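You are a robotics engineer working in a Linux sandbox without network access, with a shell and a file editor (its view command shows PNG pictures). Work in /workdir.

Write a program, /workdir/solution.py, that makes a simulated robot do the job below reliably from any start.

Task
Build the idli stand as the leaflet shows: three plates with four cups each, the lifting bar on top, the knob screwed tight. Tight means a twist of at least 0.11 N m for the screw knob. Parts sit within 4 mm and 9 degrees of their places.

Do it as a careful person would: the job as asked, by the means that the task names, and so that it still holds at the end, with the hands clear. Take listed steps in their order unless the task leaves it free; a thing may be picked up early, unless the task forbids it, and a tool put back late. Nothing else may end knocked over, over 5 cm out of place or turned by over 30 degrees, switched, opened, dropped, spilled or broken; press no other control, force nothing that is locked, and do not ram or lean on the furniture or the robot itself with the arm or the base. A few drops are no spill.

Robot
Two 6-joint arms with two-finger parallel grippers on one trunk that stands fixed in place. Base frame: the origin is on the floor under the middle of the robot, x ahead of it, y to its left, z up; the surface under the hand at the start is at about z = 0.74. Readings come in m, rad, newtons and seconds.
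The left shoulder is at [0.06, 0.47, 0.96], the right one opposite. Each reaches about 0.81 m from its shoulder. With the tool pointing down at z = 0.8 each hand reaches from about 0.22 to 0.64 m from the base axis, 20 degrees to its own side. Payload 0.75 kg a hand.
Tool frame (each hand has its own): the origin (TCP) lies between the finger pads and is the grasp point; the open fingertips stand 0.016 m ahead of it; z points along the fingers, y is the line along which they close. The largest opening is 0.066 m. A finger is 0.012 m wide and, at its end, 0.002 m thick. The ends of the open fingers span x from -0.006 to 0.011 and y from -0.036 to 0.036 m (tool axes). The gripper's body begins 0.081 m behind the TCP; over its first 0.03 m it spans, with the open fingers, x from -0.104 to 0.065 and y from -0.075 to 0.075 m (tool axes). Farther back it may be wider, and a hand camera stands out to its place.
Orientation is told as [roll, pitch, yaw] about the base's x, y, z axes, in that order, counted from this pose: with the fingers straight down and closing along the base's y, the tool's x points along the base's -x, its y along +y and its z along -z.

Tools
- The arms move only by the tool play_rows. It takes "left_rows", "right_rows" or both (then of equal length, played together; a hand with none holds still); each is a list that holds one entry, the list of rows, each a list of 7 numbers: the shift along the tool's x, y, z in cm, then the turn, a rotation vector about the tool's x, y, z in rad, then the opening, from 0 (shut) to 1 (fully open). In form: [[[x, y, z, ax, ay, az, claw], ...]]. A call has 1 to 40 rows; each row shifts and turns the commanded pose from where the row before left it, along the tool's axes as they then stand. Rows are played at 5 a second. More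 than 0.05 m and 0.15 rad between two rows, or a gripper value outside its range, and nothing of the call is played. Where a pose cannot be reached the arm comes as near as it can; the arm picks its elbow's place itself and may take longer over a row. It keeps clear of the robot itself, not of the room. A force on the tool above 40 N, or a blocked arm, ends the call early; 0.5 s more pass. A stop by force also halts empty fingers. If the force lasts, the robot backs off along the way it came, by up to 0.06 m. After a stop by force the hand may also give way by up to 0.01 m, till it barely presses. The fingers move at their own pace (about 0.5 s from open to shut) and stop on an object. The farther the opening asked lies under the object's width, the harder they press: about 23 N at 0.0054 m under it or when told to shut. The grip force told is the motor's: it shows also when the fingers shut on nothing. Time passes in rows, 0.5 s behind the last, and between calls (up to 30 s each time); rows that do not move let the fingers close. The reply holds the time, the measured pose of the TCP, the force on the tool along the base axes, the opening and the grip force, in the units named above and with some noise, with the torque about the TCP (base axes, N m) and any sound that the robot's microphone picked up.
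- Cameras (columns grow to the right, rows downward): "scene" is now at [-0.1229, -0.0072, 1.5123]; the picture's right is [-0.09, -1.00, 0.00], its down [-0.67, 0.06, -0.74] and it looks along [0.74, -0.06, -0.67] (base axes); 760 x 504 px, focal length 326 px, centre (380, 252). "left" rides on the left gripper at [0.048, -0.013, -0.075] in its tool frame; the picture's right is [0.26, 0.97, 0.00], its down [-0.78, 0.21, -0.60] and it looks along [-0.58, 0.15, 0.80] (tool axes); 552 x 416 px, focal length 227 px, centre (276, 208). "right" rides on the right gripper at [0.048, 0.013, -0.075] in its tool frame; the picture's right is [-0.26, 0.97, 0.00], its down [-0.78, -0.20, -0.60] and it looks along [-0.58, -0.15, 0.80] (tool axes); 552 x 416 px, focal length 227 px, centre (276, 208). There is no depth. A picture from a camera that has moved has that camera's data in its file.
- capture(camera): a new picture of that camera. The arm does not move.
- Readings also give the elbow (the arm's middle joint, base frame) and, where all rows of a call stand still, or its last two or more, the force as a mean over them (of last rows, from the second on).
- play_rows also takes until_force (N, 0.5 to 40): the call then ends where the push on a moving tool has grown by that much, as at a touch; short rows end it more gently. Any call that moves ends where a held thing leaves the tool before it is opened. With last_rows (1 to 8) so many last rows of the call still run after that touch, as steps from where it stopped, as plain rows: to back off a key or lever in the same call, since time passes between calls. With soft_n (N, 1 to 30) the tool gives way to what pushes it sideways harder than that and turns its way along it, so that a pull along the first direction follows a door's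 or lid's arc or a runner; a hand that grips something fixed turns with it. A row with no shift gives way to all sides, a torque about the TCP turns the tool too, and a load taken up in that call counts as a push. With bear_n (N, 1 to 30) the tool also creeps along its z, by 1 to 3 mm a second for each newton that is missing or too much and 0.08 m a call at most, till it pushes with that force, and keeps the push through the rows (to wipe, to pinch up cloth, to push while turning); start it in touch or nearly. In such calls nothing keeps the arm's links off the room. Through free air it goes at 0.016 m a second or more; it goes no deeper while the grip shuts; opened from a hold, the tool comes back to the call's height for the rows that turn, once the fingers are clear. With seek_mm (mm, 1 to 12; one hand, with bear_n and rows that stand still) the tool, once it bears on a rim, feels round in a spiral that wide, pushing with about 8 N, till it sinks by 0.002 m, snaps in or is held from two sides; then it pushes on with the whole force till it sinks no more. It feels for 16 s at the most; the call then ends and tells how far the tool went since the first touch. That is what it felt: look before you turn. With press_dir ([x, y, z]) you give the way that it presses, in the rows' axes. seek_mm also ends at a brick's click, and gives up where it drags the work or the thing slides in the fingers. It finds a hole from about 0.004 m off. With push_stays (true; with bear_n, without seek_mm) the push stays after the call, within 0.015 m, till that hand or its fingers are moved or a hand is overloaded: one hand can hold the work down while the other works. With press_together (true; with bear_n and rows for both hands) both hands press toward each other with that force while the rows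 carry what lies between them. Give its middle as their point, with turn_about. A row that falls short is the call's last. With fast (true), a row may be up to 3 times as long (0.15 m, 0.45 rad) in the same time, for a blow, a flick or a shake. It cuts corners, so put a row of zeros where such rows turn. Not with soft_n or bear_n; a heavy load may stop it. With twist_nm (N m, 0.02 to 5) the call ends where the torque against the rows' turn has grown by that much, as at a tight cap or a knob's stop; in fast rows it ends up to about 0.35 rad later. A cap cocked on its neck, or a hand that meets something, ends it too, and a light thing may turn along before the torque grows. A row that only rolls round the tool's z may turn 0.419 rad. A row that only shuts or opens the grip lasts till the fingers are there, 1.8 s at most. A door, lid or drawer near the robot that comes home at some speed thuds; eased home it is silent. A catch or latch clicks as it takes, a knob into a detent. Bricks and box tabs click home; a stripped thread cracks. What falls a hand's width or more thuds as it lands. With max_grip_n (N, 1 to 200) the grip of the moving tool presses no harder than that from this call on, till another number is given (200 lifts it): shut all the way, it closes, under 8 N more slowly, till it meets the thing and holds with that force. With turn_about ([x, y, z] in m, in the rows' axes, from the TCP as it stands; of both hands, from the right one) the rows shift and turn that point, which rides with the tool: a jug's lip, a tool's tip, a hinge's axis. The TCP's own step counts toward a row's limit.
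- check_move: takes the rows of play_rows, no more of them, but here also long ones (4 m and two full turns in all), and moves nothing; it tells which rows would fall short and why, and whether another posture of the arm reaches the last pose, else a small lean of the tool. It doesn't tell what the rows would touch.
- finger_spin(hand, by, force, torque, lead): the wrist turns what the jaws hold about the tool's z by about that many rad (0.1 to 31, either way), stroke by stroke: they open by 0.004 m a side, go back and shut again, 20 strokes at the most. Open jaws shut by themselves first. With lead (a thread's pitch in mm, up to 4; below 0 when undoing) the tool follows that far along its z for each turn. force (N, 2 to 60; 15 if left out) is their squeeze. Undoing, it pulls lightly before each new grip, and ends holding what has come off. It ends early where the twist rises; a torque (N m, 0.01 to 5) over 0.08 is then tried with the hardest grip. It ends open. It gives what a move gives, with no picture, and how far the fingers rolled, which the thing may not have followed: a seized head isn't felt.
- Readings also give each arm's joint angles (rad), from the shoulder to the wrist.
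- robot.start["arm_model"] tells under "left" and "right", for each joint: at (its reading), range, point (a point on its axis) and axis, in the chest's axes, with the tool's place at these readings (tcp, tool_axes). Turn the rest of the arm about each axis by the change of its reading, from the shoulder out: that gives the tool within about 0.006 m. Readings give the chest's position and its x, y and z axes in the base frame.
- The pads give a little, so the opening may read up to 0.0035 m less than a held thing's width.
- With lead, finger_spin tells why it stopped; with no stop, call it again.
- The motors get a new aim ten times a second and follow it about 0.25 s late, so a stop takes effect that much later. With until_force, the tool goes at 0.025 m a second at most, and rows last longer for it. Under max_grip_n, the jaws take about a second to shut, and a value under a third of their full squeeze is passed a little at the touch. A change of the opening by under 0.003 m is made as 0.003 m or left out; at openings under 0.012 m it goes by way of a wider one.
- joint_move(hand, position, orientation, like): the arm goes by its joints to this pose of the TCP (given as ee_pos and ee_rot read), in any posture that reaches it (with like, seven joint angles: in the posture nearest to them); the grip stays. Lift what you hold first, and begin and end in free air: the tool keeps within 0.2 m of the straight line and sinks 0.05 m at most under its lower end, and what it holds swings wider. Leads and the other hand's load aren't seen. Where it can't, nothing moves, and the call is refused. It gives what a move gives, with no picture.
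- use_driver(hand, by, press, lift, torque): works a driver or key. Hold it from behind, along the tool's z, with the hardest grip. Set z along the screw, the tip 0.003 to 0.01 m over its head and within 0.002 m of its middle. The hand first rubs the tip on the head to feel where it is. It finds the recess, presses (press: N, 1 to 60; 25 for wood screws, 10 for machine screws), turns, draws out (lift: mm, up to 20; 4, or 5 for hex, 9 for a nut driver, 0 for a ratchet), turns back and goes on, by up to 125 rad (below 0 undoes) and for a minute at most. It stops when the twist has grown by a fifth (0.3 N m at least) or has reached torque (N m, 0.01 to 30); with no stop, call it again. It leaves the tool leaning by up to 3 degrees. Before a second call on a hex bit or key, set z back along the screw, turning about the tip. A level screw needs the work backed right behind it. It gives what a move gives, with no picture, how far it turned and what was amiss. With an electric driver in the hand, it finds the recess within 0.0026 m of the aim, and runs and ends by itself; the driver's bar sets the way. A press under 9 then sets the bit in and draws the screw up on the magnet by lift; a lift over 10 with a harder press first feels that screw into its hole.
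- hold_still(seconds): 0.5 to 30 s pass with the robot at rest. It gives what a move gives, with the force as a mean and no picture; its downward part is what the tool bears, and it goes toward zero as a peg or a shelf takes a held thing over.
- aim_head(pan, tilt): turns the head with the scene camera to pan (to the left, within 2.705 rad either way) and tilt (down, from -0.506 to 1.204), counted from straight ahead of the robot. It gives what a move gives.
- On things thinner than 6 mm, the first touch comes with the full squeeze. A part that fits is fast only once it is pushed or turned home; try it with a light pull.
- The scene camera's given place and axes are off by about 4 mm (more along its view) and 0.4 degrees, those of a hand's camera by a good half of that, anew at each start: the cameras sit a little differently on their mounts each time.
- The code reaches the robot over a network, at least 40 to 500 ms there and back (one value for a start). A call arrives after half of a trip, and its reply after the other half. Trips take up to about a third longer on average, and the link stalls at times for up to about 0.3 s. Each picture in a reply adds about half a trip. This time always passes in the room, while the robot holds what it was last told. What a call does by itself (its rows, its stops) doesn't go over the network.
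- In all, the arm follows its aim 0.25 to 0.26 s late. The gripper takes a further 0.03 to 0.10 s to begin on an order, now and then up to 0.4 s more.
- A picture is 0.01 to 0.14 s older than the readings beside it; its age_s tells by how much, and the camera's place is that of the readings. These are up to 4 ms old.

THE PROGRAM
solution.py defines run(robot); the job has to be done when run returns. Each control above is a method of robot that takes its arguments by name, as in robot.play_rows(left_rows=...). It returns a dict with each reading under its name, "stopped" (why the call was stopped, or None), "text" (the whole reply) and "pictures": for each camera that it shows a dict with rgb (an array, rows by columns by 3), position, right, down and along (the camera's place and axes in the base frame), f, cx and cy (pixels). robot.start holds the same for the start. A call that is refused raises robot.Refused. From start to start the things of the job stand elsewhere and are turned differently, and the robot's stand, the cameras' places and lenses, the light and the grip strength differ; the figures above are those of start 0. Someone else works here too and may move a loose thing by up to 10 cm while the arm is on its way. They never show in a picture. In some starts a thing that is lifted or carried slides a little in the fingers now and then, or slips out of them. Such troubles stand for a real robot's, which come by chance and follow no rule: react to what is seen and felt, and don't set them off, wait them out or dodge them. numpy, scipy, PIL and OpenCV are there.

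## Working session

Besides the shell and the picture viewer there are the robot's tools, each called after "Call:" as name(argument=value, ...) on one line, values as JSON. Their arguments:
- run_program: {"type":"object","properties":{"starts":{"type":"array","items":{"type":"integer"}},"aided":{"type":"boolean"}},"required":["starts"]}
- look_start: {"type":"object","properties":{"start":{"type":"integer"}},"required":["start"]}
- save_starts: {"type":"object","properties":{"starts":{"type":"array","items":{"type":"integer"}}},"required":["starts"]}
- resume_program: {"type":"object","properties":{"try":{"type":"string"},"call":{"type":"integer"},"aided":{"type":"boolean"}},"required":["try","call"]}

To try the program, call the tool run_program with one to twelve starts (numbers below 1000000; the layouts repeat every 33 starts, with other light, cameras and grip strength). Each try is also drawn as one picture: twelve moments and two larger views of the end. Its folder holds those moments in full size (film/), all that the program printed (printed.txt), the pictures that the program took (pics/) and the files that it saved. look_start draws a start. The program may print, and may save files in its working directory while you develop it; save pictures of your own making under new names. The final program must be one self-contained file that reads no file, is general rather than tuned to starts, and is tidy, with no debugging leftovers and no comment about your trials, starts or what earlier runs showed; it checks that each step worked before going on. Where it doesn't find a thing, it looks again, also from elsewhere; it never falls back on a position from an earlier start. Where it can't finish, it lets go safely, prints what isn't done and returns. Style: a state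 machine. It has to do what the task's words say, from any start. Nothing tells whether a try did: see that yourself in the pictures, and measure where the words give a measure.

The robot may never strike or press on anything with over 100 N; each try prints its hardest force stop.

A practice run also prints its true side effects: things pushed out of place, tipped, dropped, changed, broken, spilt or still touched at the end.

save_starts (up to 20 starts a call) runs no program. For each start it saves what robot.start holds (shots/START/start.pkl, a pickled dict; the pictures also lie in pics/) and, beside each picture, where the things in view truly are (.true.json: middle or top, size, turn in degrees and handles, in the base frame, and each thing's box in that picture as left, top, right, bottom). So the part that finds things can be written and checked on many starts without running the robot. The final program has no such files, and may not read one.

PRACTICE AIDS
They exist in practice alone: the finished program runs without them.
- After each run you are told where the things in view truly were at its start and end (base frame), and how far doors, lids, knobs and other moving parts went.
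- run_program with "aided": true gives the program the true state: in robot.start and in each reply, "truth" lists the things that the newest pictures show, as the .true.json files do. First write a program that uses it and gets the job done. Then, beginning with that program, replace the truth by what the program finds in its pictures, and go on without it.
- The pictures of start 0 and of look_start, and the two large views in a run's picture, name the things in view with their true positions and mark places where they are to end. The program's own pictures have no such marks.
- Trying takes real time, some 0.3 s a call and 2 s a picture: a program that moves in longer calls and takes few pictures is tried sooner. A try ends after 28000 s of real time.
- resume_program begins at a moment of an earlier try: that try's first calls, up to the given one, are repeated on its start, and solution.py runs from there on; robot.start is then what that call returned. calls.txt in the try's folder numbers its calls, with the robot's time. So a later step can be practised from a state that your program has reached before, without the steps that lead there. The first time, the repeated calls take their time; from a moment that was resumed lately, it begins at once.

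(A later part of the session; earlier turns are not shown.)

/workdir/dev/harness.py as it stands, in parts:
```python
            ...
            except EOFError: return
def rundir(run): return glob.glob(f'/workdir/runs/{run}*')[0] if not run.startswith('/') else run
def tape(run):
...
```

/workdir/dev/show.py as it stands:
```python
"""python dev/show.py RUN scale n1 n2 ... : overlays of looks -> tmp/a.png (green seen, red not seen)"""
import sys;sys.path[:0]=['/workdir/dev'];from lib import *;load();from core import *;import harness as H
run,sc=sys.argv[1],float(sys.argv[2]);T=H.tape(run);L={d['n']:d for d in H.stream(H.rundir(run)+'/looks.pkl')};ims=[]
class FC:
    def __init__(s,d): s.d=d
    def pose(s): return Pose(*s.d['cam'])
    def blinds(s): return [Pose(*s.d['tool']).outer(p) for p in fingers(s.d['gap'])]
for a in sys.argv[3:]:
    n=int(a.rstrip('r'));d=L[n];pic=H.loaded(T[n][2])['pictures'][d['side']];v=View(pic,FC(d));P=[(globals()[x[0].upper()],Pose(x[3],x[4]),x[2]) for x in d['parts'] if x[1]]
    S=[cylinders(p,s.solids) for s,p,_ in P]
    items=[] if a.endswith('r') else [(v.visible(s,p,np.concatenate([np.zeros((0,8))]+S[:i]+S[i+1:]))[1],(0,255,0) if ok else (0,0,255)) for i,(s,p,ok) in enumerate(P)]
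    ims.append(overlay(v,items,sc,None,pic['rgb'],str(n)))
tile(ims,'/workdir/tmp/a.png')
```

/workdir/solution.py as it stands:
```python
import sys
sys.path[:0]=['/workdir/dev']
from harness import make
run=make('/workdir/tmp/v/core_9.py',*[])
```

View /workdir/runs/020_start2/film.png

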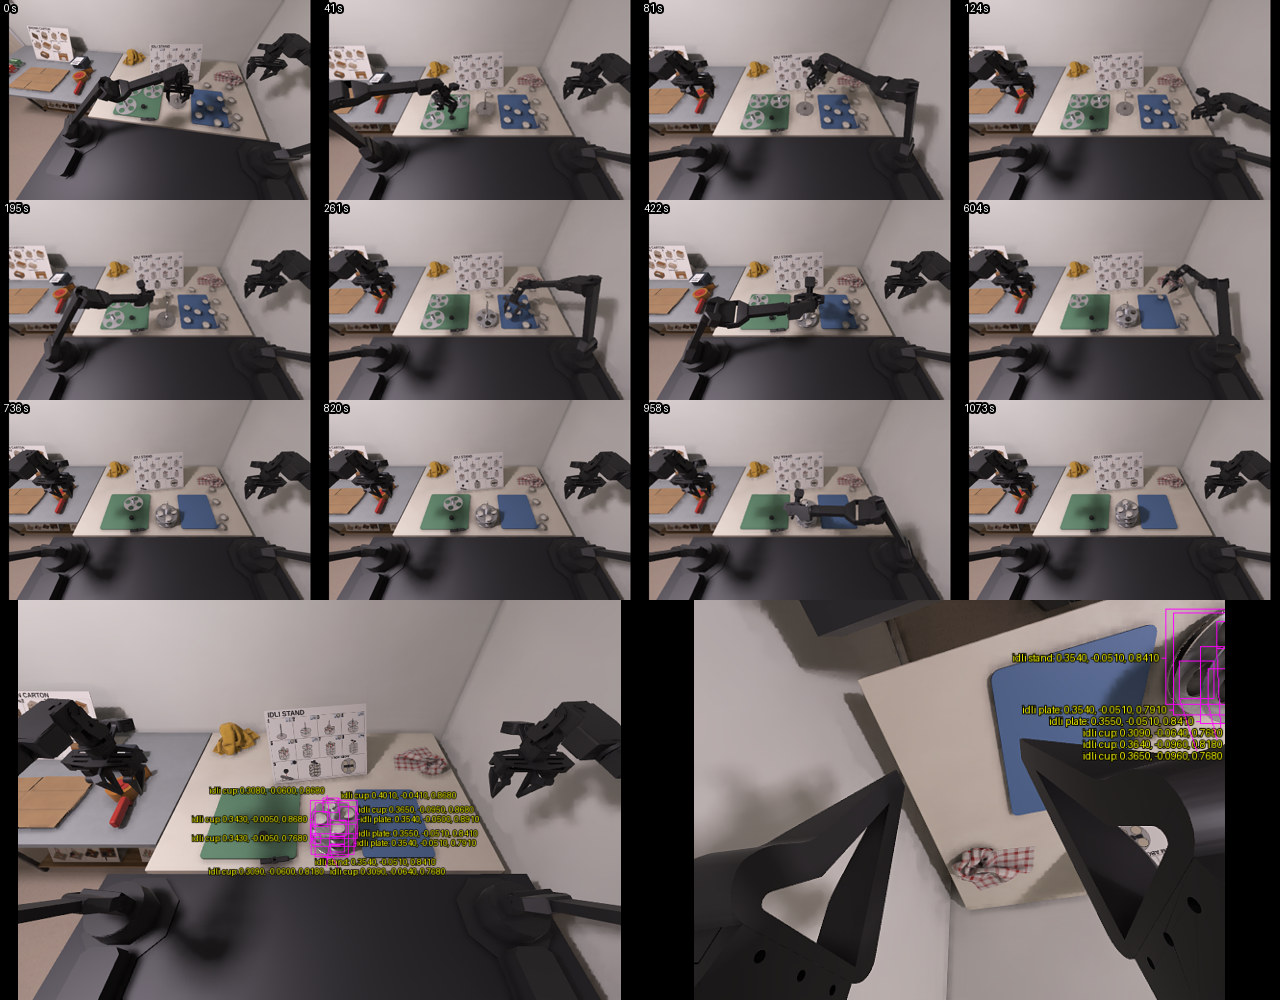

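```bash
cd /workdir; cat src/a_base.py | sed -n 1,187p; cat src/b_shapes.py
```

```text
"""Builds the idli stand: three plates with four cups each, the lifting bar and the knob.

The parts are found by fitting their outlines to the pictures.  The same fits calibrate the arms, whose
readings are some degrees off.  A state machine (Job) takes the leaflet's steps in order and looks at the
result of each before it goes on.
"""
from copy import copy
from dataclasses import dataclass
from functools import lru_cache
from itertools import product

import cv2
import numpy as np
from scipy.spatial.transform import Rotation

MM = 1e-3
DEG = np.pi / 180
UP = np.array([0., 0., 1.])
TABLE = 0.74
MAT = TABLE + 9 * MM


# ---------------------------------------------------------------- geometry

def unit(v):
    return v / np.maximum(np.linalg.norm(v, axis=-1, keepdims=True), 1e-12)


def wrap(angle, period=2 * np.pi):
    return (angle + period / 2) % period - period / 2


def toward(heading):
    return np.array([np.cos(heading), np.sin(heading), 0.])


def bearing(v):
    return np.arctan2(v[1], v[0])


def skew(v):
    return np.array([[0, -v[2], v[1]], [v[2], 0, -v[0]], [-v[1], v[0], 0]])


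def turn(vector):
    return cv2.Rodrigues(np.array(vector, float))[0]


def turn_vector(R):
    return Rotation.from_matrix(R).as_rotvec()


def ry(angle):
    c, s = np.cos(angle), np.sin(angle)
    return np.array([[c, 0, s], [0, 1, 0], [-s, 0, c]])


def rz(angle):
    c, s = np.cos(angle), np.sin(angle)
    return np.array([[c, -s, 0], [s, c, 0], [0, 0, 1]])


class Pose:
    """A place p with axes R."""

    def __init__(self, p=(0, 0, 0), R=np.eye(3)):
        self.p, self.R = np.array(p, float), R

    def __matmul__(self, other):
        return Pose(self.p + self.R @ other.p, self.R @ other.R)

    def __add__(self, shift):
        return Pose(self.p + shift, self.R)

    def __sub__(self, other):
        """The shift and the turn (six numbers, outer axes) that lead from other to this pose."""
        return np.r_[self.p - other.p, turn_vector(self.R @ other.R.T)]

    def moved(self, twist):
        return Pose(self.p + twist[:3], turn(twist[3:]) @ self.R)

    def inverse(self):
        return Pose(-self.p @ self.R, self.R.T)

    def outer(self, points):
        return self.p + np.asarray(points) @ self.R.T

    def inner(self, points):
        return (points - self.p) @ self.R

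    @property
    def axis(self):
        return self.R[:, 2]

    @property
    def yaw(self):
        return bearing(self.R[:, 0])

    @property
    def tilt(self):
        return np.arccos(np.clip(self.R[2, 2], -1, 1))


def carried(origin, point):
    """Matrix that restates a twist about origin as a twist about point."""
    matrix = np.eye(6)
    matrix[:3, 3:] = -skew(point - origin)
    return matrix


def both(R):
    return np.kron(np.eye(2), R)


# ---------------------------------------------------------------- kinematics

DOWN = np.diag([-1., 1., -1.])
UPPER_ARM, FOREARM, HAND = np.array([0.05955, 0, 0.3]), 0.3, 0.2


def tool_axes(heading, lean):
    """Axes of a tool that closes level and whose fingers lean from straight down toward a heading."""
    return rz(heading) @ ry(-lean) @ DOWN


class Chain:
    """The joints of one arm."""

    def __init__(self, side):
        self.sign = 1 if side == 'right' else -1
        self.shoulder = np.array([0.06, -0.47 * self.sign, 0.96])

    def links(self, q):
        """The tool's pose, a point on each joint's axis, and those axes."""
        s = self.sign
        upper = rz(s * q[0]) @ ry(q[1])
        lower = upper @ ry(q[2])
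        rolled = lower @ rz(s * q[3])
        tool = rolled @ ry(q[4]) @ rz(s * q[5])
        elbow = self.shoulder + upper @ UPPER_ARM
        wrist = elbow + FOREARM * lower[:, 2]
        points = np.array([self.shoulder, self.shoulder, elbow, wrist, wrist, wrist])
        axes = np.array([s * UP, upper[:, 1], upper[:, 1], s * lower[:, 2], rolled[:, 1], s * tool[:, 2]])
        return Pose(wrist + HAND * tool[:, 2], tool), points, axes

    def pose(self, q):
        return self.links(q)[0]

    def jacobian(self, q):
        tool, points, axes = self.links(q)
        return np.r_[np.cross(axes, tool.p - points).T, axes.T]

    def torques(self, q, load):
        """The torques that the links' weight and a load (kg) in the hand put on the joints."""
        tool, points, axes = self.links(q)
        centres = np.array([(points[0] + points[2]) / 2, (points[2] + points[3]) / 2,
                            points[3] + 0.09 * tool.axis, tool.p])
        borne = np.array([1.0, 0.9, 0.9, load]) * (np.array([1, 2, 5, 5]) >= np.arange(6)[:, None])
        moments = borne @ centres - borne.sum(1)[:, None] * points
        return 9.81 * (axes[:, 1] * moments[:, 0] - axes[:, 0] * moments[:, 1])

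    def solve(self, pose):
        """The joint angles that give this pose with the elbow up and the wrist not flipped, or None."""
        s, length = self.sign, np.linalg.norm(UPPER_ARM)
        w = pose.p - HAND * pose.axis - self.shoulder
        cosine = (w @ w - length ** 2 - FOREARM ** 2) / (2 * length * FOREARM)
        if abs(cosine) > 1:
            return None
        bend, crank = np.arccos(cosine), np.arctan2(UPPER_ARM[0], UPPER_ARM[2])
        shoulder = (np.arctan2(np.hypot(w[0], w[1]), w[2]) - crank
                    - np.arctan2(FOREARM * np.sin(bend), length + FOREARM * cosine))
        M = (rz(bearing(w)) @ ry(shoulder + bend + crank)).T @ pose.R
        return np.array([s * bearing(w), shoulder, bend + crank, s * np.arctan2(M[1, 2], M[0, 2]),
                         np.arccos(np.clip(M[2, 2], -1, 1)), s * np.arctan2(M[2, 1], -M[2, 0])])


# A finger as three convex pieces (mm, tool axes, y counted outward from the half opening).
FINGER = [MM * np.array(piece) for piece in (
    [[x, y, 16] for x in (-1.5, 7.5) for y in (0, 2)] + [[19.5, y, -37] for y in (3, 22)]
    + [[x, y, -61] for x in (-27, 19) for y in (7, 26)],
    [[17 + 10 * np.cos(a), y, -50.5 + 10 * np.sin(a)] for a in np.arange(8) * np.pi / 4 for y in (6, 26)],
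    [[x, y, z] for x in (-27, 19) for y in (7, 26) for z in (-61, -81)])]


def fingers(gap):
    return [(piece + [0, gap / 2, 0]) * [1, side, 1] for piece in FINGER for side in (1, -1)]


# ---------------------------------------------------------------- the parts' shapes

def cylinders(pose, solids):
    """Rows of middle, axis, radius and half height for solids given as x, y, radius, bottom, top."""
    middles = pose.outer(np.c_[solids[:, :2], solids[:, 3:].mean(1)])
    return np.c_[middles, np.tile(pose.axis, (len(solids), 1)), solids[:, 2], (solids[:, 4] - solids[:, 3]) / 2]


def split(points, solids):
    """Each point's height along each cylinder and its offset across it."""
    offsets = points[:, None] - solids[:, :3]
    heights = (offsets * solids[:, 3:6]).sum(2)
    return heights, offsets - heights[..., None] * solids[:, 3:6]


def hidden(points, eye, solids, skin):
    """Tells which points are hidden from the eye by cylinders made smaller by skin."""
    (h0, r0), (h1, r1) = split(points, solids), split(eye[None], solids)
    half, rise, run = solids[:, 7] - skin, h1 - h0 + 1e-12, r1 - r0
    a, b = (-half - h0) / rise, (half - h0) / rise
    enter, leave = np.maximum(np.minimum(a, b), 0), np.minimum(np.maximum(a, b), 1)
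    nearest = np.clip(-(r0 * run).sum(2) / ((run * run).sum(2) + 1e-12), enter, leave)
    inside = np.linalg.norm(r0 + nearest[..., None] * run, axis=2) < solids[:, 6] - skin
    return (inside & (enter < leave)).any(1)


def clearance(points, solids):
    """Each point's distance from the nearest cylinder, below zero inside."""
    heights, across = split(points, solids)
    a, b = np.linalg.norm(across, axis=2) - solids[:, 6], np.abs(heights) - solids[:, 7]
    return (np.hypot(np.maximum(a, 0), np.maximum(b, 0)) + np.minimum(np.maximum(a, b), 0)).min(1)


def ring(radius, z, count, weight=1., x=0., y=0.):
    """Rows of point, tangent and weight along a level circle (mm)."""
    a = (np.arange(count) + 0.5) * 2 * np.pi / count
    return np.c_[x + radius * np.cos(a), y + radius * np.sin(a), z + 0 * a, -np.sin(a), np.cos(a), 0 * a, weight + 0 * a]


def line(start, end, count, weight=1.):
    span = np.subtract(end, start)
    points = start + (np.arange(count)[:, None] + 0.5) / count * span
    return np.c_[points, np.tile([*unit(span), weight], (count, 1))]


def square(half, z, count, weight=1.):
    corners = [rz(k * np.pi / 2) @ [half, half, z] for k in range(5)]
    return np.concatenate([line(a, b, count, weight) for a, b in zip(corners, corners[1:])])


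@dataclass(eq=False)
class Shape:
    """A kind of part, in mm, with the origin under its middle."""

    name: str
    period: float       # the turn after which it looks the same, 0 if it is round
    mass: float
    edges: list         # fixed curves
    solids: list        # x, y, radius, bottom, top of cylinders that hide edges and have to be kept clear of
    slop: tuple         # how far a fit may be off for want of a better model: mm, tilt and turn in degrees
    sure: float         # the quality from which on a fit counts
    cones: list = ()    # bottom radius, bottom, top radius, top, points, weight
    boxes: list = ()    # middle, half sizes, spacing of points, weight of inner edges
    sunk: list = ()     # curves inside, seen through the open top
    tilts: tuple = (0,)
    dark: bool = False

    def __post_init__(self):
        self.edges, self.solids = np.concatenate(self.edges), MM * np.array(self.solids, float)
        self.height = self.solids[:, 4].max()
        self.radius = (np.hypot(*self.solids[:, :2].T) + self.solids[:, 2]).max()

    def lowest(self, pose):
        solids = cylinders(pose, self.solids)
        return (solids[:, 2] - solids[:, 7] * abs(pose.axis[2]) - solids[:, 6] * np.sin(pose.tilt)).min()

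    def resting(self, place, R):
        """The pose with these axes in which the part lies on a surface, its middle over place."""
        pose = Pose(place - self.height / 2 * R[:, 2], R)
        return pose + (place[2] - self.lowest(pose)) * UP

    def attitudes(self, tilt):
        """Axes for all the ways in which the part may be turned at a tilt (degrees)."""
        turns = np.arange(0, self.period or 0.1, 7.5 * DEG) if tilt % 180 == 0 else np.arange(16) * np.pi / 8
        return [rz(angle) @ ry(tilt * DEG) for angle in turns]

    def flanks(self, eye):
        for r0, z0, r1, z1, count, weight in self.cones:
            level = r0 + (r1 - r0) * (eye[2] - z0) / (z1 - z0)
            if abs(level) < np.hypot(eye[0], eye[1]):
                for side in (1, -1):
                    out = toward(bearing(eye) + side * np.arccos(level / np.hypot(eye[0], eye[1])))
                    yield line(r0 * out + z0 * UP, r1 * out + z1 * UP, count, weight)

    def box_edges(self, eye):
        for middle, half, spacing, inner in self.boxes:
            for along in range(3):
                a, b, span = (along + 1) % 3, (along + 2) % 3, np.eye(3)[along] * (half[along] - 1)
                for i, j in ((1, 1), (1, -1), (-1, 1), (-1, -1)):
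                    faces = int(i * (eye[a] - middle[a]) > half[a]) + int(j * (eye[b] - middle[b]) > half[b])
                    count = int(2 * half[along] / spacing)
                    if faces and count:
                        centre = middle + i * half[a] * np.eye(3)[a] + j * half[b] * np.eye(3)[b]
                        yield line(centre - span, centre + span, count, 1. if faces == 1 else inner)

    def sunk_edges(self, eye):
        top = self.height / MM
        for rows in self.sunk if eye[2] > top else ():
            exits = rows[:, :2] + (eye[:2] - rows[:, :2]) * (top - rows[:, 2:3]) / (eye[2] - rows[:, 2:3])
            yield rows[np.linalg.norm(exits, axis=1) < 0.9 * self.radius / MM]

    def outline(self, pose, eye):
        """Points, tangents and weights of the edges that the part at this pose shows to the eye."""
        local, solids = pose.inner(eye), cylinders(Pose(), self.solids)
        rows = np.concatenate([self.edges, *self.flanks(local / MM), *self.box_edges(local / MM)])
        if self.dark:
            rays = unit(MM * rows[:, :3] - local)
            behind, aside = MM * rows[:, :3] + 0.03 * rays, 2.2 * MM * unit(np.cross(rays, rows[:, 3:6]))
            rows[hidden(behind + aside, local, solids, 0) & hidden(behind - aside, local, solids, 0), 6] *= 0.15
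        rows = np.concatenate([rows[~hidden(MM * rows[:, :3], local, solids, 0.4 * MM)], *self.sunk_edges(local / MM)])
        return pose.outer(MM * rows[:, :3]), rows[:, 3:6] @ pose.R.T, rows[:, 6]


class Stack:
    """Parts that are put together, as one shape with the first one's origin."""

    def __init__(self, parts):
        self.members = [(part.shape, parts[0].pose().inverse() @ part.pose()) for part in parts]
        self.height, self.dark = parts[0].shape.height, False

    def outline(self, pose, eye):
        solids, shown = [cylinders(pose @ local, shape.solids) for shape, local in self.members], []
        for k, (shape, local) in enumerate(self.members):
            edges = shape.outline(pose @ local, eye)
            covered = hidden(edges[0], eye, np.concatenate([np.zeros((0, 8)), *solids[:k], *solids[k + 1:]]), -0.5 * MM)
            shown.append([column[~covered] for column in edges])
        return [np.concatenate(column) for column in zip(*shown)]


HOLES = [48 * toward(np.pi / 4 + k * np.pi / 2) for k in range(4)]

STAND = Shape('stand', np.pi / 2, 0, slop=(0.25, 0.2, 8), sure=0.45,
              edges=[ring(69.7, 4.6, 72), ring(11.7, 25, 16, 0.6), ring(14, 6.6, 16, 0.6), square(4.9, 183, 2, 0.7)],
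              solids=[(0, 0, 69.7, 0, 4.6), (0, 0, 12, 4, 25), (0, 0, 5.2, 24, 183), (0, 0, 3, 182, 202)],
              cones=[(14, 7, 11.7, 25, 4, 0.7), (2.9, 188, 2.9, 201, 4, 1), (4.9, 183, 2.9, 188, 2, 0.7)],
              boxes=[((0, 0, 104), (4.9, 4.9, 79), 6, 0.6)])
PLATE = Shape('plate', np.pi / 2, 0.05, slop=(0.25, 0.3, 0.2), sure=0.5,
              edges=[ring(76, 3, 72), square(5.3, 50, 2), ring(11, 50, 14, 0.5)] + [ring(20.5, 3, 24, 1, x, y) for x, y, _ in HOLES],
              solids=[(0, 0, 76, 0, 3), (0, 0, 11, 2, 50)],
              cones=[(11, 5, 11, 48, 8, 1)])
CUP = Shape('cup', 0, 0.02, slop=(0.3, 1, 1), sure=0.5, tilts=(0, 64, 180),
            edges=[ring(24.15, 32, 48), ring(24.5, 18, 36, 0.4), ring(16.8, 1.6, 24, 0.5)], sunk=[ring(21.5, 22, 40, 0.7)],
            solids=[(0, 0, 24.5, 18, 32), (0, 0, 18.3, 8, 19), (0, 0, 16.7, 0, 9)],
            cones=[(24.5, 18, 24.5, 32, 5, 1), (16.8, 1.6, 20.1, 18, 5, 0.8)])
BAR = Shape('bar', np.pi, 0.02, slop=(0.4, 2, 0.5), sure=0.4, dark=True,
            edges=[ring(11.7, 13, 20), ring(11.7, 0, 20), square(5.3, 13, 3, 1.5)],
            solids=[(0, 0, 11.7, 0, 13)] + [(x, 0, 7.5, 2, 11.5) for x in (-41, -32, -23, -14, 14, 23, 32, 41)],
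            boxes=[((x, 0, 6.8), (18, 8.1, 5), 3, 0.3) for x in (-29.4, 29.4)])
KNOB = Shape('knob', 0, 0.01, slop=(0.4, 2, 1), sure=0.39, tilts=(0, 70, 180), dark=True,
             edges=[ring(14, 26, 32), ring(16, 22, 32), ring(16, 11, 32), ring(8.3, 0, 16, 0.7)],
             solids=[(0, 0, 16, 11, 22), (0, 0, 14, 21, 26), (0, 0, 8.3, 0, 12)],
             cones=[(16, 11, 16, 22, 4, 1), (16, 22, 14, 26, 2, 1), (8.3, 0, 8.3, 11, 3, 1)])
```

```bash
cd /workdir; awk '$1>=245 && $1<=332' runs/020_start2/log.txt | grep -v "  move" | cut -c1-200; cat tmp/bar.py; python dev/show.py 020_start2 2 421 269 302
```

```text
 248    658 lower -> verify cpu 0.0 
 249    658    look r P2:65 S0:59 B4:42/1.7 C12:71/2.7 C10:69 c7?:48 C11:63/2.5 C6:65 K5:57
 249    658 verify -> choose cpu 0.7 miss 0.0 0.0mm 0.0deg
 249    658 choose -> fetch cpu 0.2 P3 at [0.516 0.33  0.749] tilt 0 left lean 55 worth 3.5 seat 10
 252    670    look l P3:90 K5:60
 255    677 fetch RAISED Trouble('the left arm was stopped: stopped in row 9 (left hand): the held thing left the tool; the commanded pose is now the measured one')
 257    681 recover -> choose cpu 0.0 
 257    681 choose -> search cpu 0.0 
 260    687    look l 
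 260    687 search -> choose cpu 1.9 
 260    687 choose -> fetch cpu 0.4 P3 at [0.521 0.328 0.749] tilt 0 left lean 55 worth 3.3 seat 10
 262    695    look l P3:88
 265    703 fetch -> carry cpu 0.3 gap 21.3 F [ 0.8  0.5 -4.1]
 266    703    look l P3:70
 268    712    look l P3:73
 269    712 carry RAISED Trouble('the stand is not where it was')
 270    715 recover -> carry cpu 0.0 
 271    715    look l P3:74
 273    723    look l P3:81
 273    723 carry -> set_down cpu 0.7 gap 21.3 F [ 1.1 -1.4  1. ]
 277    730    look l P3:88
 277    730 set_down -> choose cpu 0.3 
 277    730 choose -> find_stand cpu 0.0 
 281    742    look r P2:71 C12:83/2.9 C10:66/1.2 C11:71/2.0 C6:76/1.2
 282    742    look r P2:69 C12:83/1.7 C10:69/1.8 C11:77/1.5 C6:77
 282    742 find_stand -> choose cpu 5.1 
 282    742 choose -> fetch cpu 0.4 P3 at [0.493 0.208 0.749] tilt 0 left lean 55 worth 3.2 seat 10
 285    754    look l P3:87 B4:41/4.1 c11?:42/1.7 c6?:35/1.8 K5:56/2.0
 288    762 fetch RAISED Trouble('the left arm was stopped: stopped in row 8 (left hand): the held thing left the tool; the commanded pose is now the measured one')
 290    766 recover -> choose cpu 0.0 
 290    766 choose -> search cpu 0.0 
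 293    772    look l 
 293    772 search -> choose cpu 1.5 
 293    772 choose -> fetch cpu 0.4 P3 at [0.495 0.205 0.749] tilt 0 left lean 55 worth 3.1 seat 10
 295    780    look l P3:94
 298    787 fetch -> carry cpu 0.3 gap 21.3 F [-0.4  0.8 -4.6]
 299    787    look l P3:79
 301    795    look l P3:66
 302    795 carry RAISED Trouble('the stand is not where it was')
 303    799 recover -> carry cpu 0.0 
 304    799    look l P3:69
 306    807    look l P3:76
 306    807 carry -> set_down cpu 0.7 gap 20.9 F [ 1.1 -1.5  0.4]
 310    814    look l P3:90/2.2
 310    814 set_down -> choose cpu 0.3 
 310    814 choose -> find_stand cpu 0.0 
 314    826    look r P2:69 C12:82/1.7 C10:66/1.7 C11:65/1.3 C6:76
 315    826    look r P2:70 C12:84/1.6 C10:68/1.5 C11:72/1.3 C6:78
 315    826 find_stand -> choose cpu 5.8 
 315    826 choose -> fetch cpu 0.5 P3 at [0.493 0.21  0.749] tilt 0 left lean 55 worth 2.3 seat 10
 318    840    look l P3:90 c11?:47 c8?:34/2.0 c6?:20/1.5 c9?:32
 322    849 fetch -> carry cpu 0.5 gap 20.5 F [ 0.6 -0.2 -3.9]
 323    849    look l P3:64 c6?:47/1.4 C9:57/1.8 c10?:48/2.5 c16?:38
 325    857    look l P3:71
 326    857 carry -> thread cpu 3.2 gap 20.5 F [ 0.8 -1.2  0.4]
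 332    871 thread -> lower cpu 0.1 gap 20.5 F [ 6.3 -5.  -1.9]
import sys;sys.path[:0]=['/workdir/dev'];from lib import *;C=load();from core import *;import harness as H
for run in sys.argv[1:]:
    job=H.restore(C,None,H.rundir(run)+'/state_end.pkl');room=job.room;bar=room.bar;arm=job.left;T=H.tape(run)
    print(run,bar.pose().p,'tilt',bar.pose().tilt/DEG,'yaw',bar.pose().yaw/DEG,bar.pose().R[2],'mat',room.mats[0].ravel(),'lowest',BAR.lowest(bar.pose()),[(x['centre'],x['tilt'],x['yaw']) for x in T[max(T)-3][2]['truth'] if 'bar' in x['name']],'knob',room.knob.pose().p)
    g=GRIPS[BAR];sol=room.solids(bar)
    for hold,cost in g.holds[:5]:
        for tw in twins(BAR,bar.pose()):
            tool=tw@hold;q=arm.posture(tool,.04)
            print('  lean %.0f head %.0f'%(np.arccos(-tool.axis[2])/DEG,bearing(-tool.R[:,0])/DEG),None if q is None else '%.1f'%(1e3*arm.room_at(q,sol,g.wide)),merit(arm,tool,g.wide,.055,sol,-.01))Traceback (most recent call last):
  File "/workdir/dev/show.py", line 9, in <module>
    n=int(a.rstrip('r'));d=L[n];pic=H.loaded(T[n][2])['pictures'][d['side']];v=View(pic,FC(d));P=[(globals()[x[0].upper()],Pose(x[3],x[4]),x[2]) for x in d['parts'] if x[1]]
                           ~^^^
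KeyError: 421
```

```bash
cd /workdir; cat dev/show.py; cat src/c_vision.py; python tmp/bar.py 020_start2; ls -la runs/020_start2/ | head -20
```

```text
"""python dev/show.py RUN scale n1 n2 ... : overlays of looks -> tmp/a.png (green seen, red not seen)"""
import sys;sys.path[:0]=['/workdir/dev'];from lib import *;load();from core import *;import harness as H
run,sc=sys.argv[1],float(sys.argv[2]);T=H.tape(run);L={d['n']:d for d in H.stream(H.rundir(run)+'/looks.pkl')};ims=[]
class FC:
    def __init__(s,d): s.d=d
    def pose(s): return Pose(*s.d['cam'])
    def blinds(s): return [Pose(*s.d['tool']).outer(p) for p in fingers(s.d['gap'])]
for a in sys.argv[3:]:
    n=int(a.rstrip('r'));d=L[n];pic=H.loaded(T[n][2])['pictures'][d['side']];v=View(pic,FC(d));P=[(globals()[x[0].upper()],Pose(x[3],x[4]),x[2]) for x in d['parts'] if x[1]]
    S=[cylinders(p,s.solids) for s,p,_ in P]
    items=[] if a.endswith('r') else [(v.visible(s,p,np.concatenate([np.zeros((0,8))]+S[:i]+S[i+1:]))[1],(0,255,0) if ok else (0,0,255)) for i,(s,p,ok) in enumerate(P)]
    ims.append(overlay(v,items,sc,None,pic['rgb'],str(n)))
tile(ims,'/workdir/tmp/a.png')

# ---------------------------------------------------------------- pictures

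def sample(image, pixels):
    """Interpolated values of an image at an array (rows, columns, 2) of places, zero outside."""
    pixels = np.clip(pixels, -9, 9999).astype(np.float32)
    return np.concatenate([cv2.remap(image, pixels[k:k + 30000], None, cv2.INTER_LINEAR)
                           for k in range(0, len(pixels), 30000)])


def picture_pose(picture):
    u, _, v = np.linalg.svd(np.array([picture['right'], picture['down'], picture['along']]).T)
    return Pose(picture['position'], u @ v)


class Fit:
    """A part's pose in one picture: how well it fits, and the equations rows @ twist = values that it gives."""

    def __init__(self, pose, quality=0., share=0., weight=0., rows=None, values=None):
        self.pose, self.quality, self.share, self.rows, self.values = pose, quality, share, rows, values
        self.evidence = quality * np.sqrt(weight)


class View:
    """A picture, with the best known pose of its camera."""

    def __init__(self, picture, camera):
        self.camera, self.pose = camera, camera.pose()
        self.focal, self.centre = picture['f'], np.array([picture['cx'], picture['cy']]) - 0.5
        image = np.asarray(picture['rgb'], np.float32)
        self.image = cv2.GaussianBlur(image * (180 / np.percentile(image, 80)), (0, 0), 0.7)
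        self.free = np.ones(image.shape[:2], np.float32)
        for piece in camera.blinds():
            pixels = cv2.convexHull(self.project(piece).astype(np.int32))
            cv2.fillConvexPoly(self.free, pixels, 0)
            cv2.polylines(self.free, [pixels], True, 0, 13)
        self.blacks = cv2.dilate(self.free * (self.image.max(2) < 85), np.ones((7, 7)))
        gx, gy = cv2.Sobel(self.image, -1, 1, 0) / 8, cv2.Sobel(self.image, -1, 0, 1) / 8
        tensor = cv2.GaussianBlur(np.dstack([(gx * gx).sum(2), (gy * gy).sum(2), (gx * gy).sum(2)]), (0, 0), 0.6)
        energy = tensor[..., 0] + tensor[..., 1]
        self.noise = np.sqrt(np.percentile(energy, 35))
        broad = sum((cv2.GaussianBlur(g, (0, 0), 2.5) ** 2).sum(2) for g in (gx, gy))
        sharp = np.maximum(np.sqrt(energy) - 0.85 * np.sqrt(broad), 0) ** 2
        strength = self.free * sharp / (sharp + (0.6 + 1.3 * self.noise) ** 2) / (energy + 1e-6)
        directions = np.dstack([tensor[..., 0] - tensor[..., 1], 2 * tensor[..., 2]]) * strength[..., None]
        self.directions = {0: directions.astype(np.float32)}

    def without_arms(self):
        """This view less its large black areas, which are the robot's own arms."""
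        black = cv2.morphologyEx(np.uint8(self.image.max(2) < 85), cv2.MORPH_OPEN, np.ones((7, 7)))
        self.free[cv2.dilate(black, np.ones((7, 7))) > 0] = 0
        return self

    def unexplained(self, outlines):
        """A copy of this view in which the edges at these pixels do not count."""
        view, left = copy(self), np.ones_like(self.free)
        for pixels, normals in outlines:
            for ends in np.int32(np.round(np.stack([pixels + k * normals[:, ::-1] * [1, -1] for k in (-3, 3)], 1))):
                cv2.line(left, *ends.tolist(), 0, 3)
        view.directions = {0: self.directions[0] * left[..., None]}
        return view

    def project(self, points):
        local = self.pose.inner(points)
        return local[..., :2] / np.maximum(local[..., 2:], 0.004) * self.focal + self.centre

    def slopes(self, points, origin):
        """How the points' pixels move with a twist about origin: an array (point, 2, 6)."""
        local = self.pose.inner(points)
        depth = np.maximum(local[:, 2], 0.004)[:, None, None]
        shift = (self.pose.R.T[:2] - local[:, :2, None] / depth * self.pose.axis) * self.focal / depth
        return np.concatenate([shift, np.cross((points - origin)[:, None], shift)], axis=2)

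    def visible(self, shape, pose, solids):
        """Points, pixels, normals and weights of the part's edges in sight, and their share of all its edges."""
        points, tangents, weights = shape.outline(pose, self.pose.p)
        pixels = self.project(points)
        keep = (sample(self.free, pixels[None])[0] > 0.99) & (self.pose.inner(points)[:, 2] > 0.02)
        if keep.any() and len(solids):
            keep[keep] = ~hidden(points[keep] + 0.004 * unit(self.pose.p - points[keep]), self.pose.p, solids, -0.3 * MM)
        along = unit(self.project(points + 1e-4 * tangents) - pixels)
        return points[keep], pixels[keep], along[keep, ::-1] * [1, -1], weights[keep], weights @ keep / weights.sum()

    def agreement(self, pixels, normals, blur=0):
        """For each pixel of each set: 1 where it lies on an edge across its normal, 0 where on none."""
        if blur not in self.directions:
            self.directions[blur] = cv2.GaussianBlur(self.directions[0], (0, 0), blur)
        doubled = np.c_[normals[:, 0] ** 2 - normals[:, 1] ** 2, 2 * normals[:, 0] * normals[:, 1]]
        return np.einsum('spk,pk->sp', sample(self.directions[blur], pixels), doubled)

    def quality(self, pixels, normals, weights):
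        """The mean agreement of an outline, counting most the direction in which it agrees least."""
        agreement, ways = self.agreement(pixels[None], normals)[0], np.arange(8) * np.pi / 8
        shares = ((normals @ [np.cos(ways), np.sin(ways)]) ** 2 + 0.03) * weights[:, None]
        return (agreement @ shares / shares.sum(0)).min()

    def edges(self, pixels, normals, reach):
        """The offset of the likeliest edge along each normal, and how far to trust it."""
        steps = np.arange(-reach - 1, reach + 1.01, 0.5)
        path = pixels[:, None] + steps[:, None] * normals[:, None]
        profile = sample(self.image, path)
        slope = np.linalg.norm(profile[:, 2:] - profile[:, :-2], axis=2)
        peaks = (slope[:, 1:-1] > slope[:, :-2]) & (slope[:, 1:-1] >= slope[:, 2:])
        merit = peaks * np.minimum(slope[:, 1:-1], 25) * np.exp(-(steps[2:-2] / reach) ** 2)
        best, every = merit.argmax(1), np.arange(len(pixels))
        a, b, c = (slope[every, best + k] for k in range(3))
        offsets = steps[best + 2] + 0.25 * (a - c) / np.minimum(a - 2 * b + c, -1e-6)
        trust = np.clip((b - 1.5 * self.noise) / (2 + 3 * self.noise), 0, 1) * (merit.max(1) > 0)
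        return np.clip(offsets, -reach, reach), trust * (sample(self.free, path).min(1) > 0.99)

    def refine(self, shape, pose, doubt, solids, reaches=(3, 2, 2, 1.5, 1.5)):
        """Draws the outline onto the picture's edges; doubt is the covariance of the pose that it starts from."""
        start, firmness = pose, np.linalg.inv(doubt)
        for reach in reaches:
            points, pixels, normals, weights, share = self.visible(shape, pose, solids)
            if len(points) < 10:
                return Fit(pose)
            offsets, trust = self.edges(pixels, normals, reach)
            rows = np.einsum('pk,pkj->pj', normals, self.slopes(points, pose.p))
            span = np.linalg.norm(np.ptp(pixels, axis=0))
            trust *= weights * min(1, span / len(points), 60 / len(points)) / 0.45 ** 2
            pull, step = firmness @ (start - pose), np.zeros(6)
            for softness in (reach, 0.5 * reach, 0.35 * reach):
                w = trust / (1 + ((offsets - rows @ step) / softness) ** 2) ** 2
                information, drive = rows.T @ (w[:, None] * rows), rows.T @ (w * offsets)
                step = np.linalg.solve(information + firmness, drive + pull)
            pose = pose.moved(step)
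        quality = self.quality(pixels + self.slopes(points, pose.p) @ step, normals, weights)
        return Fit(pose, quality, share, weights.sum(), np.sqrt(w)[:, None] * rows, np.sqrt(w) * (offsets - rows @ step))

    def best_shifts(self, pixels, normals, weights, slopes, doubt, count):
        """Some unlike changes of unknowns, drawn from doubt, that lay the pixels onto edges; the best first."""
        def ranked(mean, spread, draws):
            tried = random.multivariate_normal(mean, spread, draws, check_valid='ignore')
            moves = np.tensordot(tried, slopes, (1, 2))
            scores = self.agreement(pixels + moves, normals, 3 if moves.std(0).mean() > 4 else 1.5) @ weights
            return tried[np.argsort(-scores)], scores.max()

        def apart(changes, other):
            return np.abs(np.einsum('sj,pj->sp', changes - other, across)).mean(1)

        random, across, found = np.random.default_rng(0), np.einsum('pk,pkj->pj', normals, slopes), []
        drawn = ranked(np.zeros(len(doubt)), doubt, 2000)[0][:120]
        seeds = drawn
        while len(seeds) and len(found) < count:
            best, seeds = drawn[np.argsort(apart(drawn, seeds[0]))[:8]], seeds[apart(seeds, seeds[0]) > 2.5]
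            mean = best[0]
            for draws in (300, 200, 200):
                tried, score = ranked(mean, 1.2 * np.cov(best.T) + 0.005 * doubt, draws)
                best, mean = tried[:10], tried[:4].mean(0)
            found.append((score, mean))
        return [mean for _, mean in sorted(found, key=lambda item: -item[0])]

    def locate(self, shape, pose, doubt, solids):
        """The best fit of a part that is expected at pose."""
        def worth(fit):
            return fit.evidence - 0.04 * (fit.pose - pose) @ np.linalg.solve(doubt, fit.pose - pose)

        fits = [self.refine(shape, pose, doubt, solids)]
        points, pixels, normals, weights, _ = self.visible(shape, pose, solids)
        if len(points) >= 10:
            slopes = self.slopes(points, pose.p)
            scatter = np.sqrt(np.einsum('pki,ij,pkj->p', slopes, doubt, slopes).mean())
            if fits[0].quality < 0.6 or scatter > 4:
                shifts = self.best_shifts(pixels, normals, weights, slopes, doubt, 4 if scatter > 4 else 1)
                fits += [self.refine(shape, pose.moved(shift), doubt, solids) for shift in shifts]
            if scatter > 4:
                for start in (pose, max(fits, key=worth).pose):
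                    fits.append(self.refine(shape, start, doubt, solids, (12, 8, 5, 3, 2, 2, 1.5)))
        return max(fits, key=worth)

    def colour(self, points):
        return sample(self.image, self.project(points)[None])[0]

    def has_tone(self, shape, pose):
        """Tells whether the picture is as black, or as pale, as the part is where it would cover it."""
        around = [0.4 * shape.radius * toward(k * np.pi / 2) + 0.7 * shape.height * UP for k in range(4) if shape is not BAR]
        points = np.r_[cylinders(pose, shape.solids)[:, :3], pose.outer(np.reshape(around, (-1, 3)))]
        colours = self.colour(points)
        if shape.dark:
            return np.mean(colours.max(1) < 95) > 0.75
        return np.mean((colours.min(1) > 45) & (np.ptp(colours, axis=1) < 0.45 * colours.max(1))) > 0.4

    def scan(self, shape, poses, half, count):
        """The likeliest places of a part within half (m) to each side of any of the poses, best first."""
        found = []
        for pose in poses:
            step = max(2 * MM, 1.2 * np.linalg.norm(pose.p - self.pose.p) / self.focal)
            ticks = np.arange(-half, half + step, step)
            shifts = np.stack(np.meshgrid(ticks, ticks, [0]), -1).reshape(-1, 3)
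            middles = self.project(pose.outer(shape.height / 2 * UP) + shifts)[None]
            worth_it = (sample(self.blacks if shape.dark else self.free, middles)[0] > 0.5)
            if not worth_it.any():
                continue
            points, _, normals, weights, share = self.visible(shape, pose + shifts[worth_it].mean(0), [])
            if share < 0.2:
                continue
            some, scores = slice(None, None, 1 + len(points) // 56), np.zeros(len(shifts), np.float32)
            offsets = shifts[worth_it] - shifts[worth_it].mean(0)
            local = np.float32(self.pose.inner(points[some])) + np.float32(offsets @ self.pose.R)[:, None]
            pixels = local[..., :2] * (self.focal / np.maximum(local[..., 2:], 0.004)) + np.float32(self.centre)
            scores[worth_it] = self.agreement(pixels, normals[some], 0.8) @ weights[some] / weights[some].sum()
            grid = scores.reshape(len(ticks), -1)
            peaks = np.flatnonzero((grid == cv2.dilate(grid, np.ones((7, 7)))) & (grid > 0.12))
            found += [(scores[k], pose + shifts[k]) for k in peaks[np.argsort(-scores[peaks])[:3]]]
        return [pose for _, pose in sorted(found, key=lambda item: -item[0])[:count]]
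020_start2 [ 0.332 -0.004  0.916] tilt 0.10968633871132571 yaw -123.0193720167654 [ 0.001 -0.002  1.   ] mat [0.28  0.128 0.612 0.462] lowest 0.915858458179107 [([0.34, -0.011, 0.922], 0, -123.0)] knob [ 0.332 -0.004  0.928]
  lean 35 head -123 10.3 1.9970291321479658
  lean 35 head 57 None -inf
  lean 25 head -123 10.5 2.0725721851563508
  lean 25 head 57 None -inf
  lean 45 head -123 10.4 1.917738151085857
  lean 45 head 57 None -inf
  lean 15 head -123 10.4 2.053019564876865
  lean 15 head 57 None -inf
  lean 52 head -123 10.7 1.86118519172862
  lean 52 head 57 None -inf
total 17672
drwxr-xr-x  4 agent agent    4096 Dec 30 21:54 .
drwxr-xr-x 58 agent agent    4096 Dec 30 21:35 ..
-rw-r--r--  1 agent agent    8924 Jan  1  1970 calls.txt
drwxr-xr-x  2 agent agent    4096 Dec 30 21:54 film
-rw-r--r--  1 agent agent 1196602 Jan  1  1970 film.png
-rw-r--r--  1 agent agent   34861 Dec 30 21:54 log.txt
-rw-r--r--  1 agent agent  653720 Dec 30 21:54 looks.pkl
drwxr-xr-x  2 agent agent   12288 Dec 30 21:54 pics
-rw-r--r--  1 agent agent     872 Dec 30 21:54 printed.txt
-rw-r--r--  1 agent agent     107 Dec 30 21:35 solution.py
-rw-r--r--  1 agent agent  232220 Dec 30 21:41 state_103.pkl
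-rw-r--r--  1 agent agent  232123 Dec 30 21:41 state_109.pkl
-rw-r--r--  1 agent agent  232225 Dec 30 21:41 state_117.pkl
-rw-r--r--  1 agent agent  232128 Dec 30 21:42 state_123.pkl
-rw-r--r--  1 agent agent  232230 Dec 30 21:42 state_131.pkl
-rw-r--r--  1 agent agent  232127 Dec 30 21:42 state_137.pkl
-rw-r--r--  1 agent agent  232229 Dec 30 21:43 state_145.pkl
-rw-r--r--  1 agent agent  228722 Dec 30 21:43 state_152.pkl
-rw-r--r--  1 agent agent  228791 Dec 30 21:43 state_163.pkl
```

```bash
cd /workdir; python - <<'E'
s=open('dev/harness.py').read()
s=s.replace("return glob.glob(f'/workdir/runs/{run}*')[0] if","return sorted(glob.glob(f'/workdir/runs/{run}*'),key=len)[0] if")
open('dev/harness.py','w').write(s)
E
python tmp/bar.py 020_start2; python dev/show.py 020_start2 1.5 421 268 301 325
```

```text
020_start2 [0.26  0.148 0.746] tilt 25.194348764061157 yaw 96.55348172590716 [-0.057 -0.422  0.905] mat [0.266 0.082 0.592 0.408] lowest 0.7412504869647866 [([0.264, 0.146, 0.752], 25, 96.0)] knob [0.348 0.198 0.748]
  lean 39 head 113 None -inf
  lean 45 head -101 None -inf
  lean 32 head 107 None -inf
  lean 37 head -95 -15.0 -inf
  lean 47 head 118 None -inf
  lean 53 head -108 None -inf
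  lean 27 head 103 None -inf
  lean 31 head -90 -15.0 -inf
  lean 53 head 123 None -inf
  lean 59 head -114 None -inf
```

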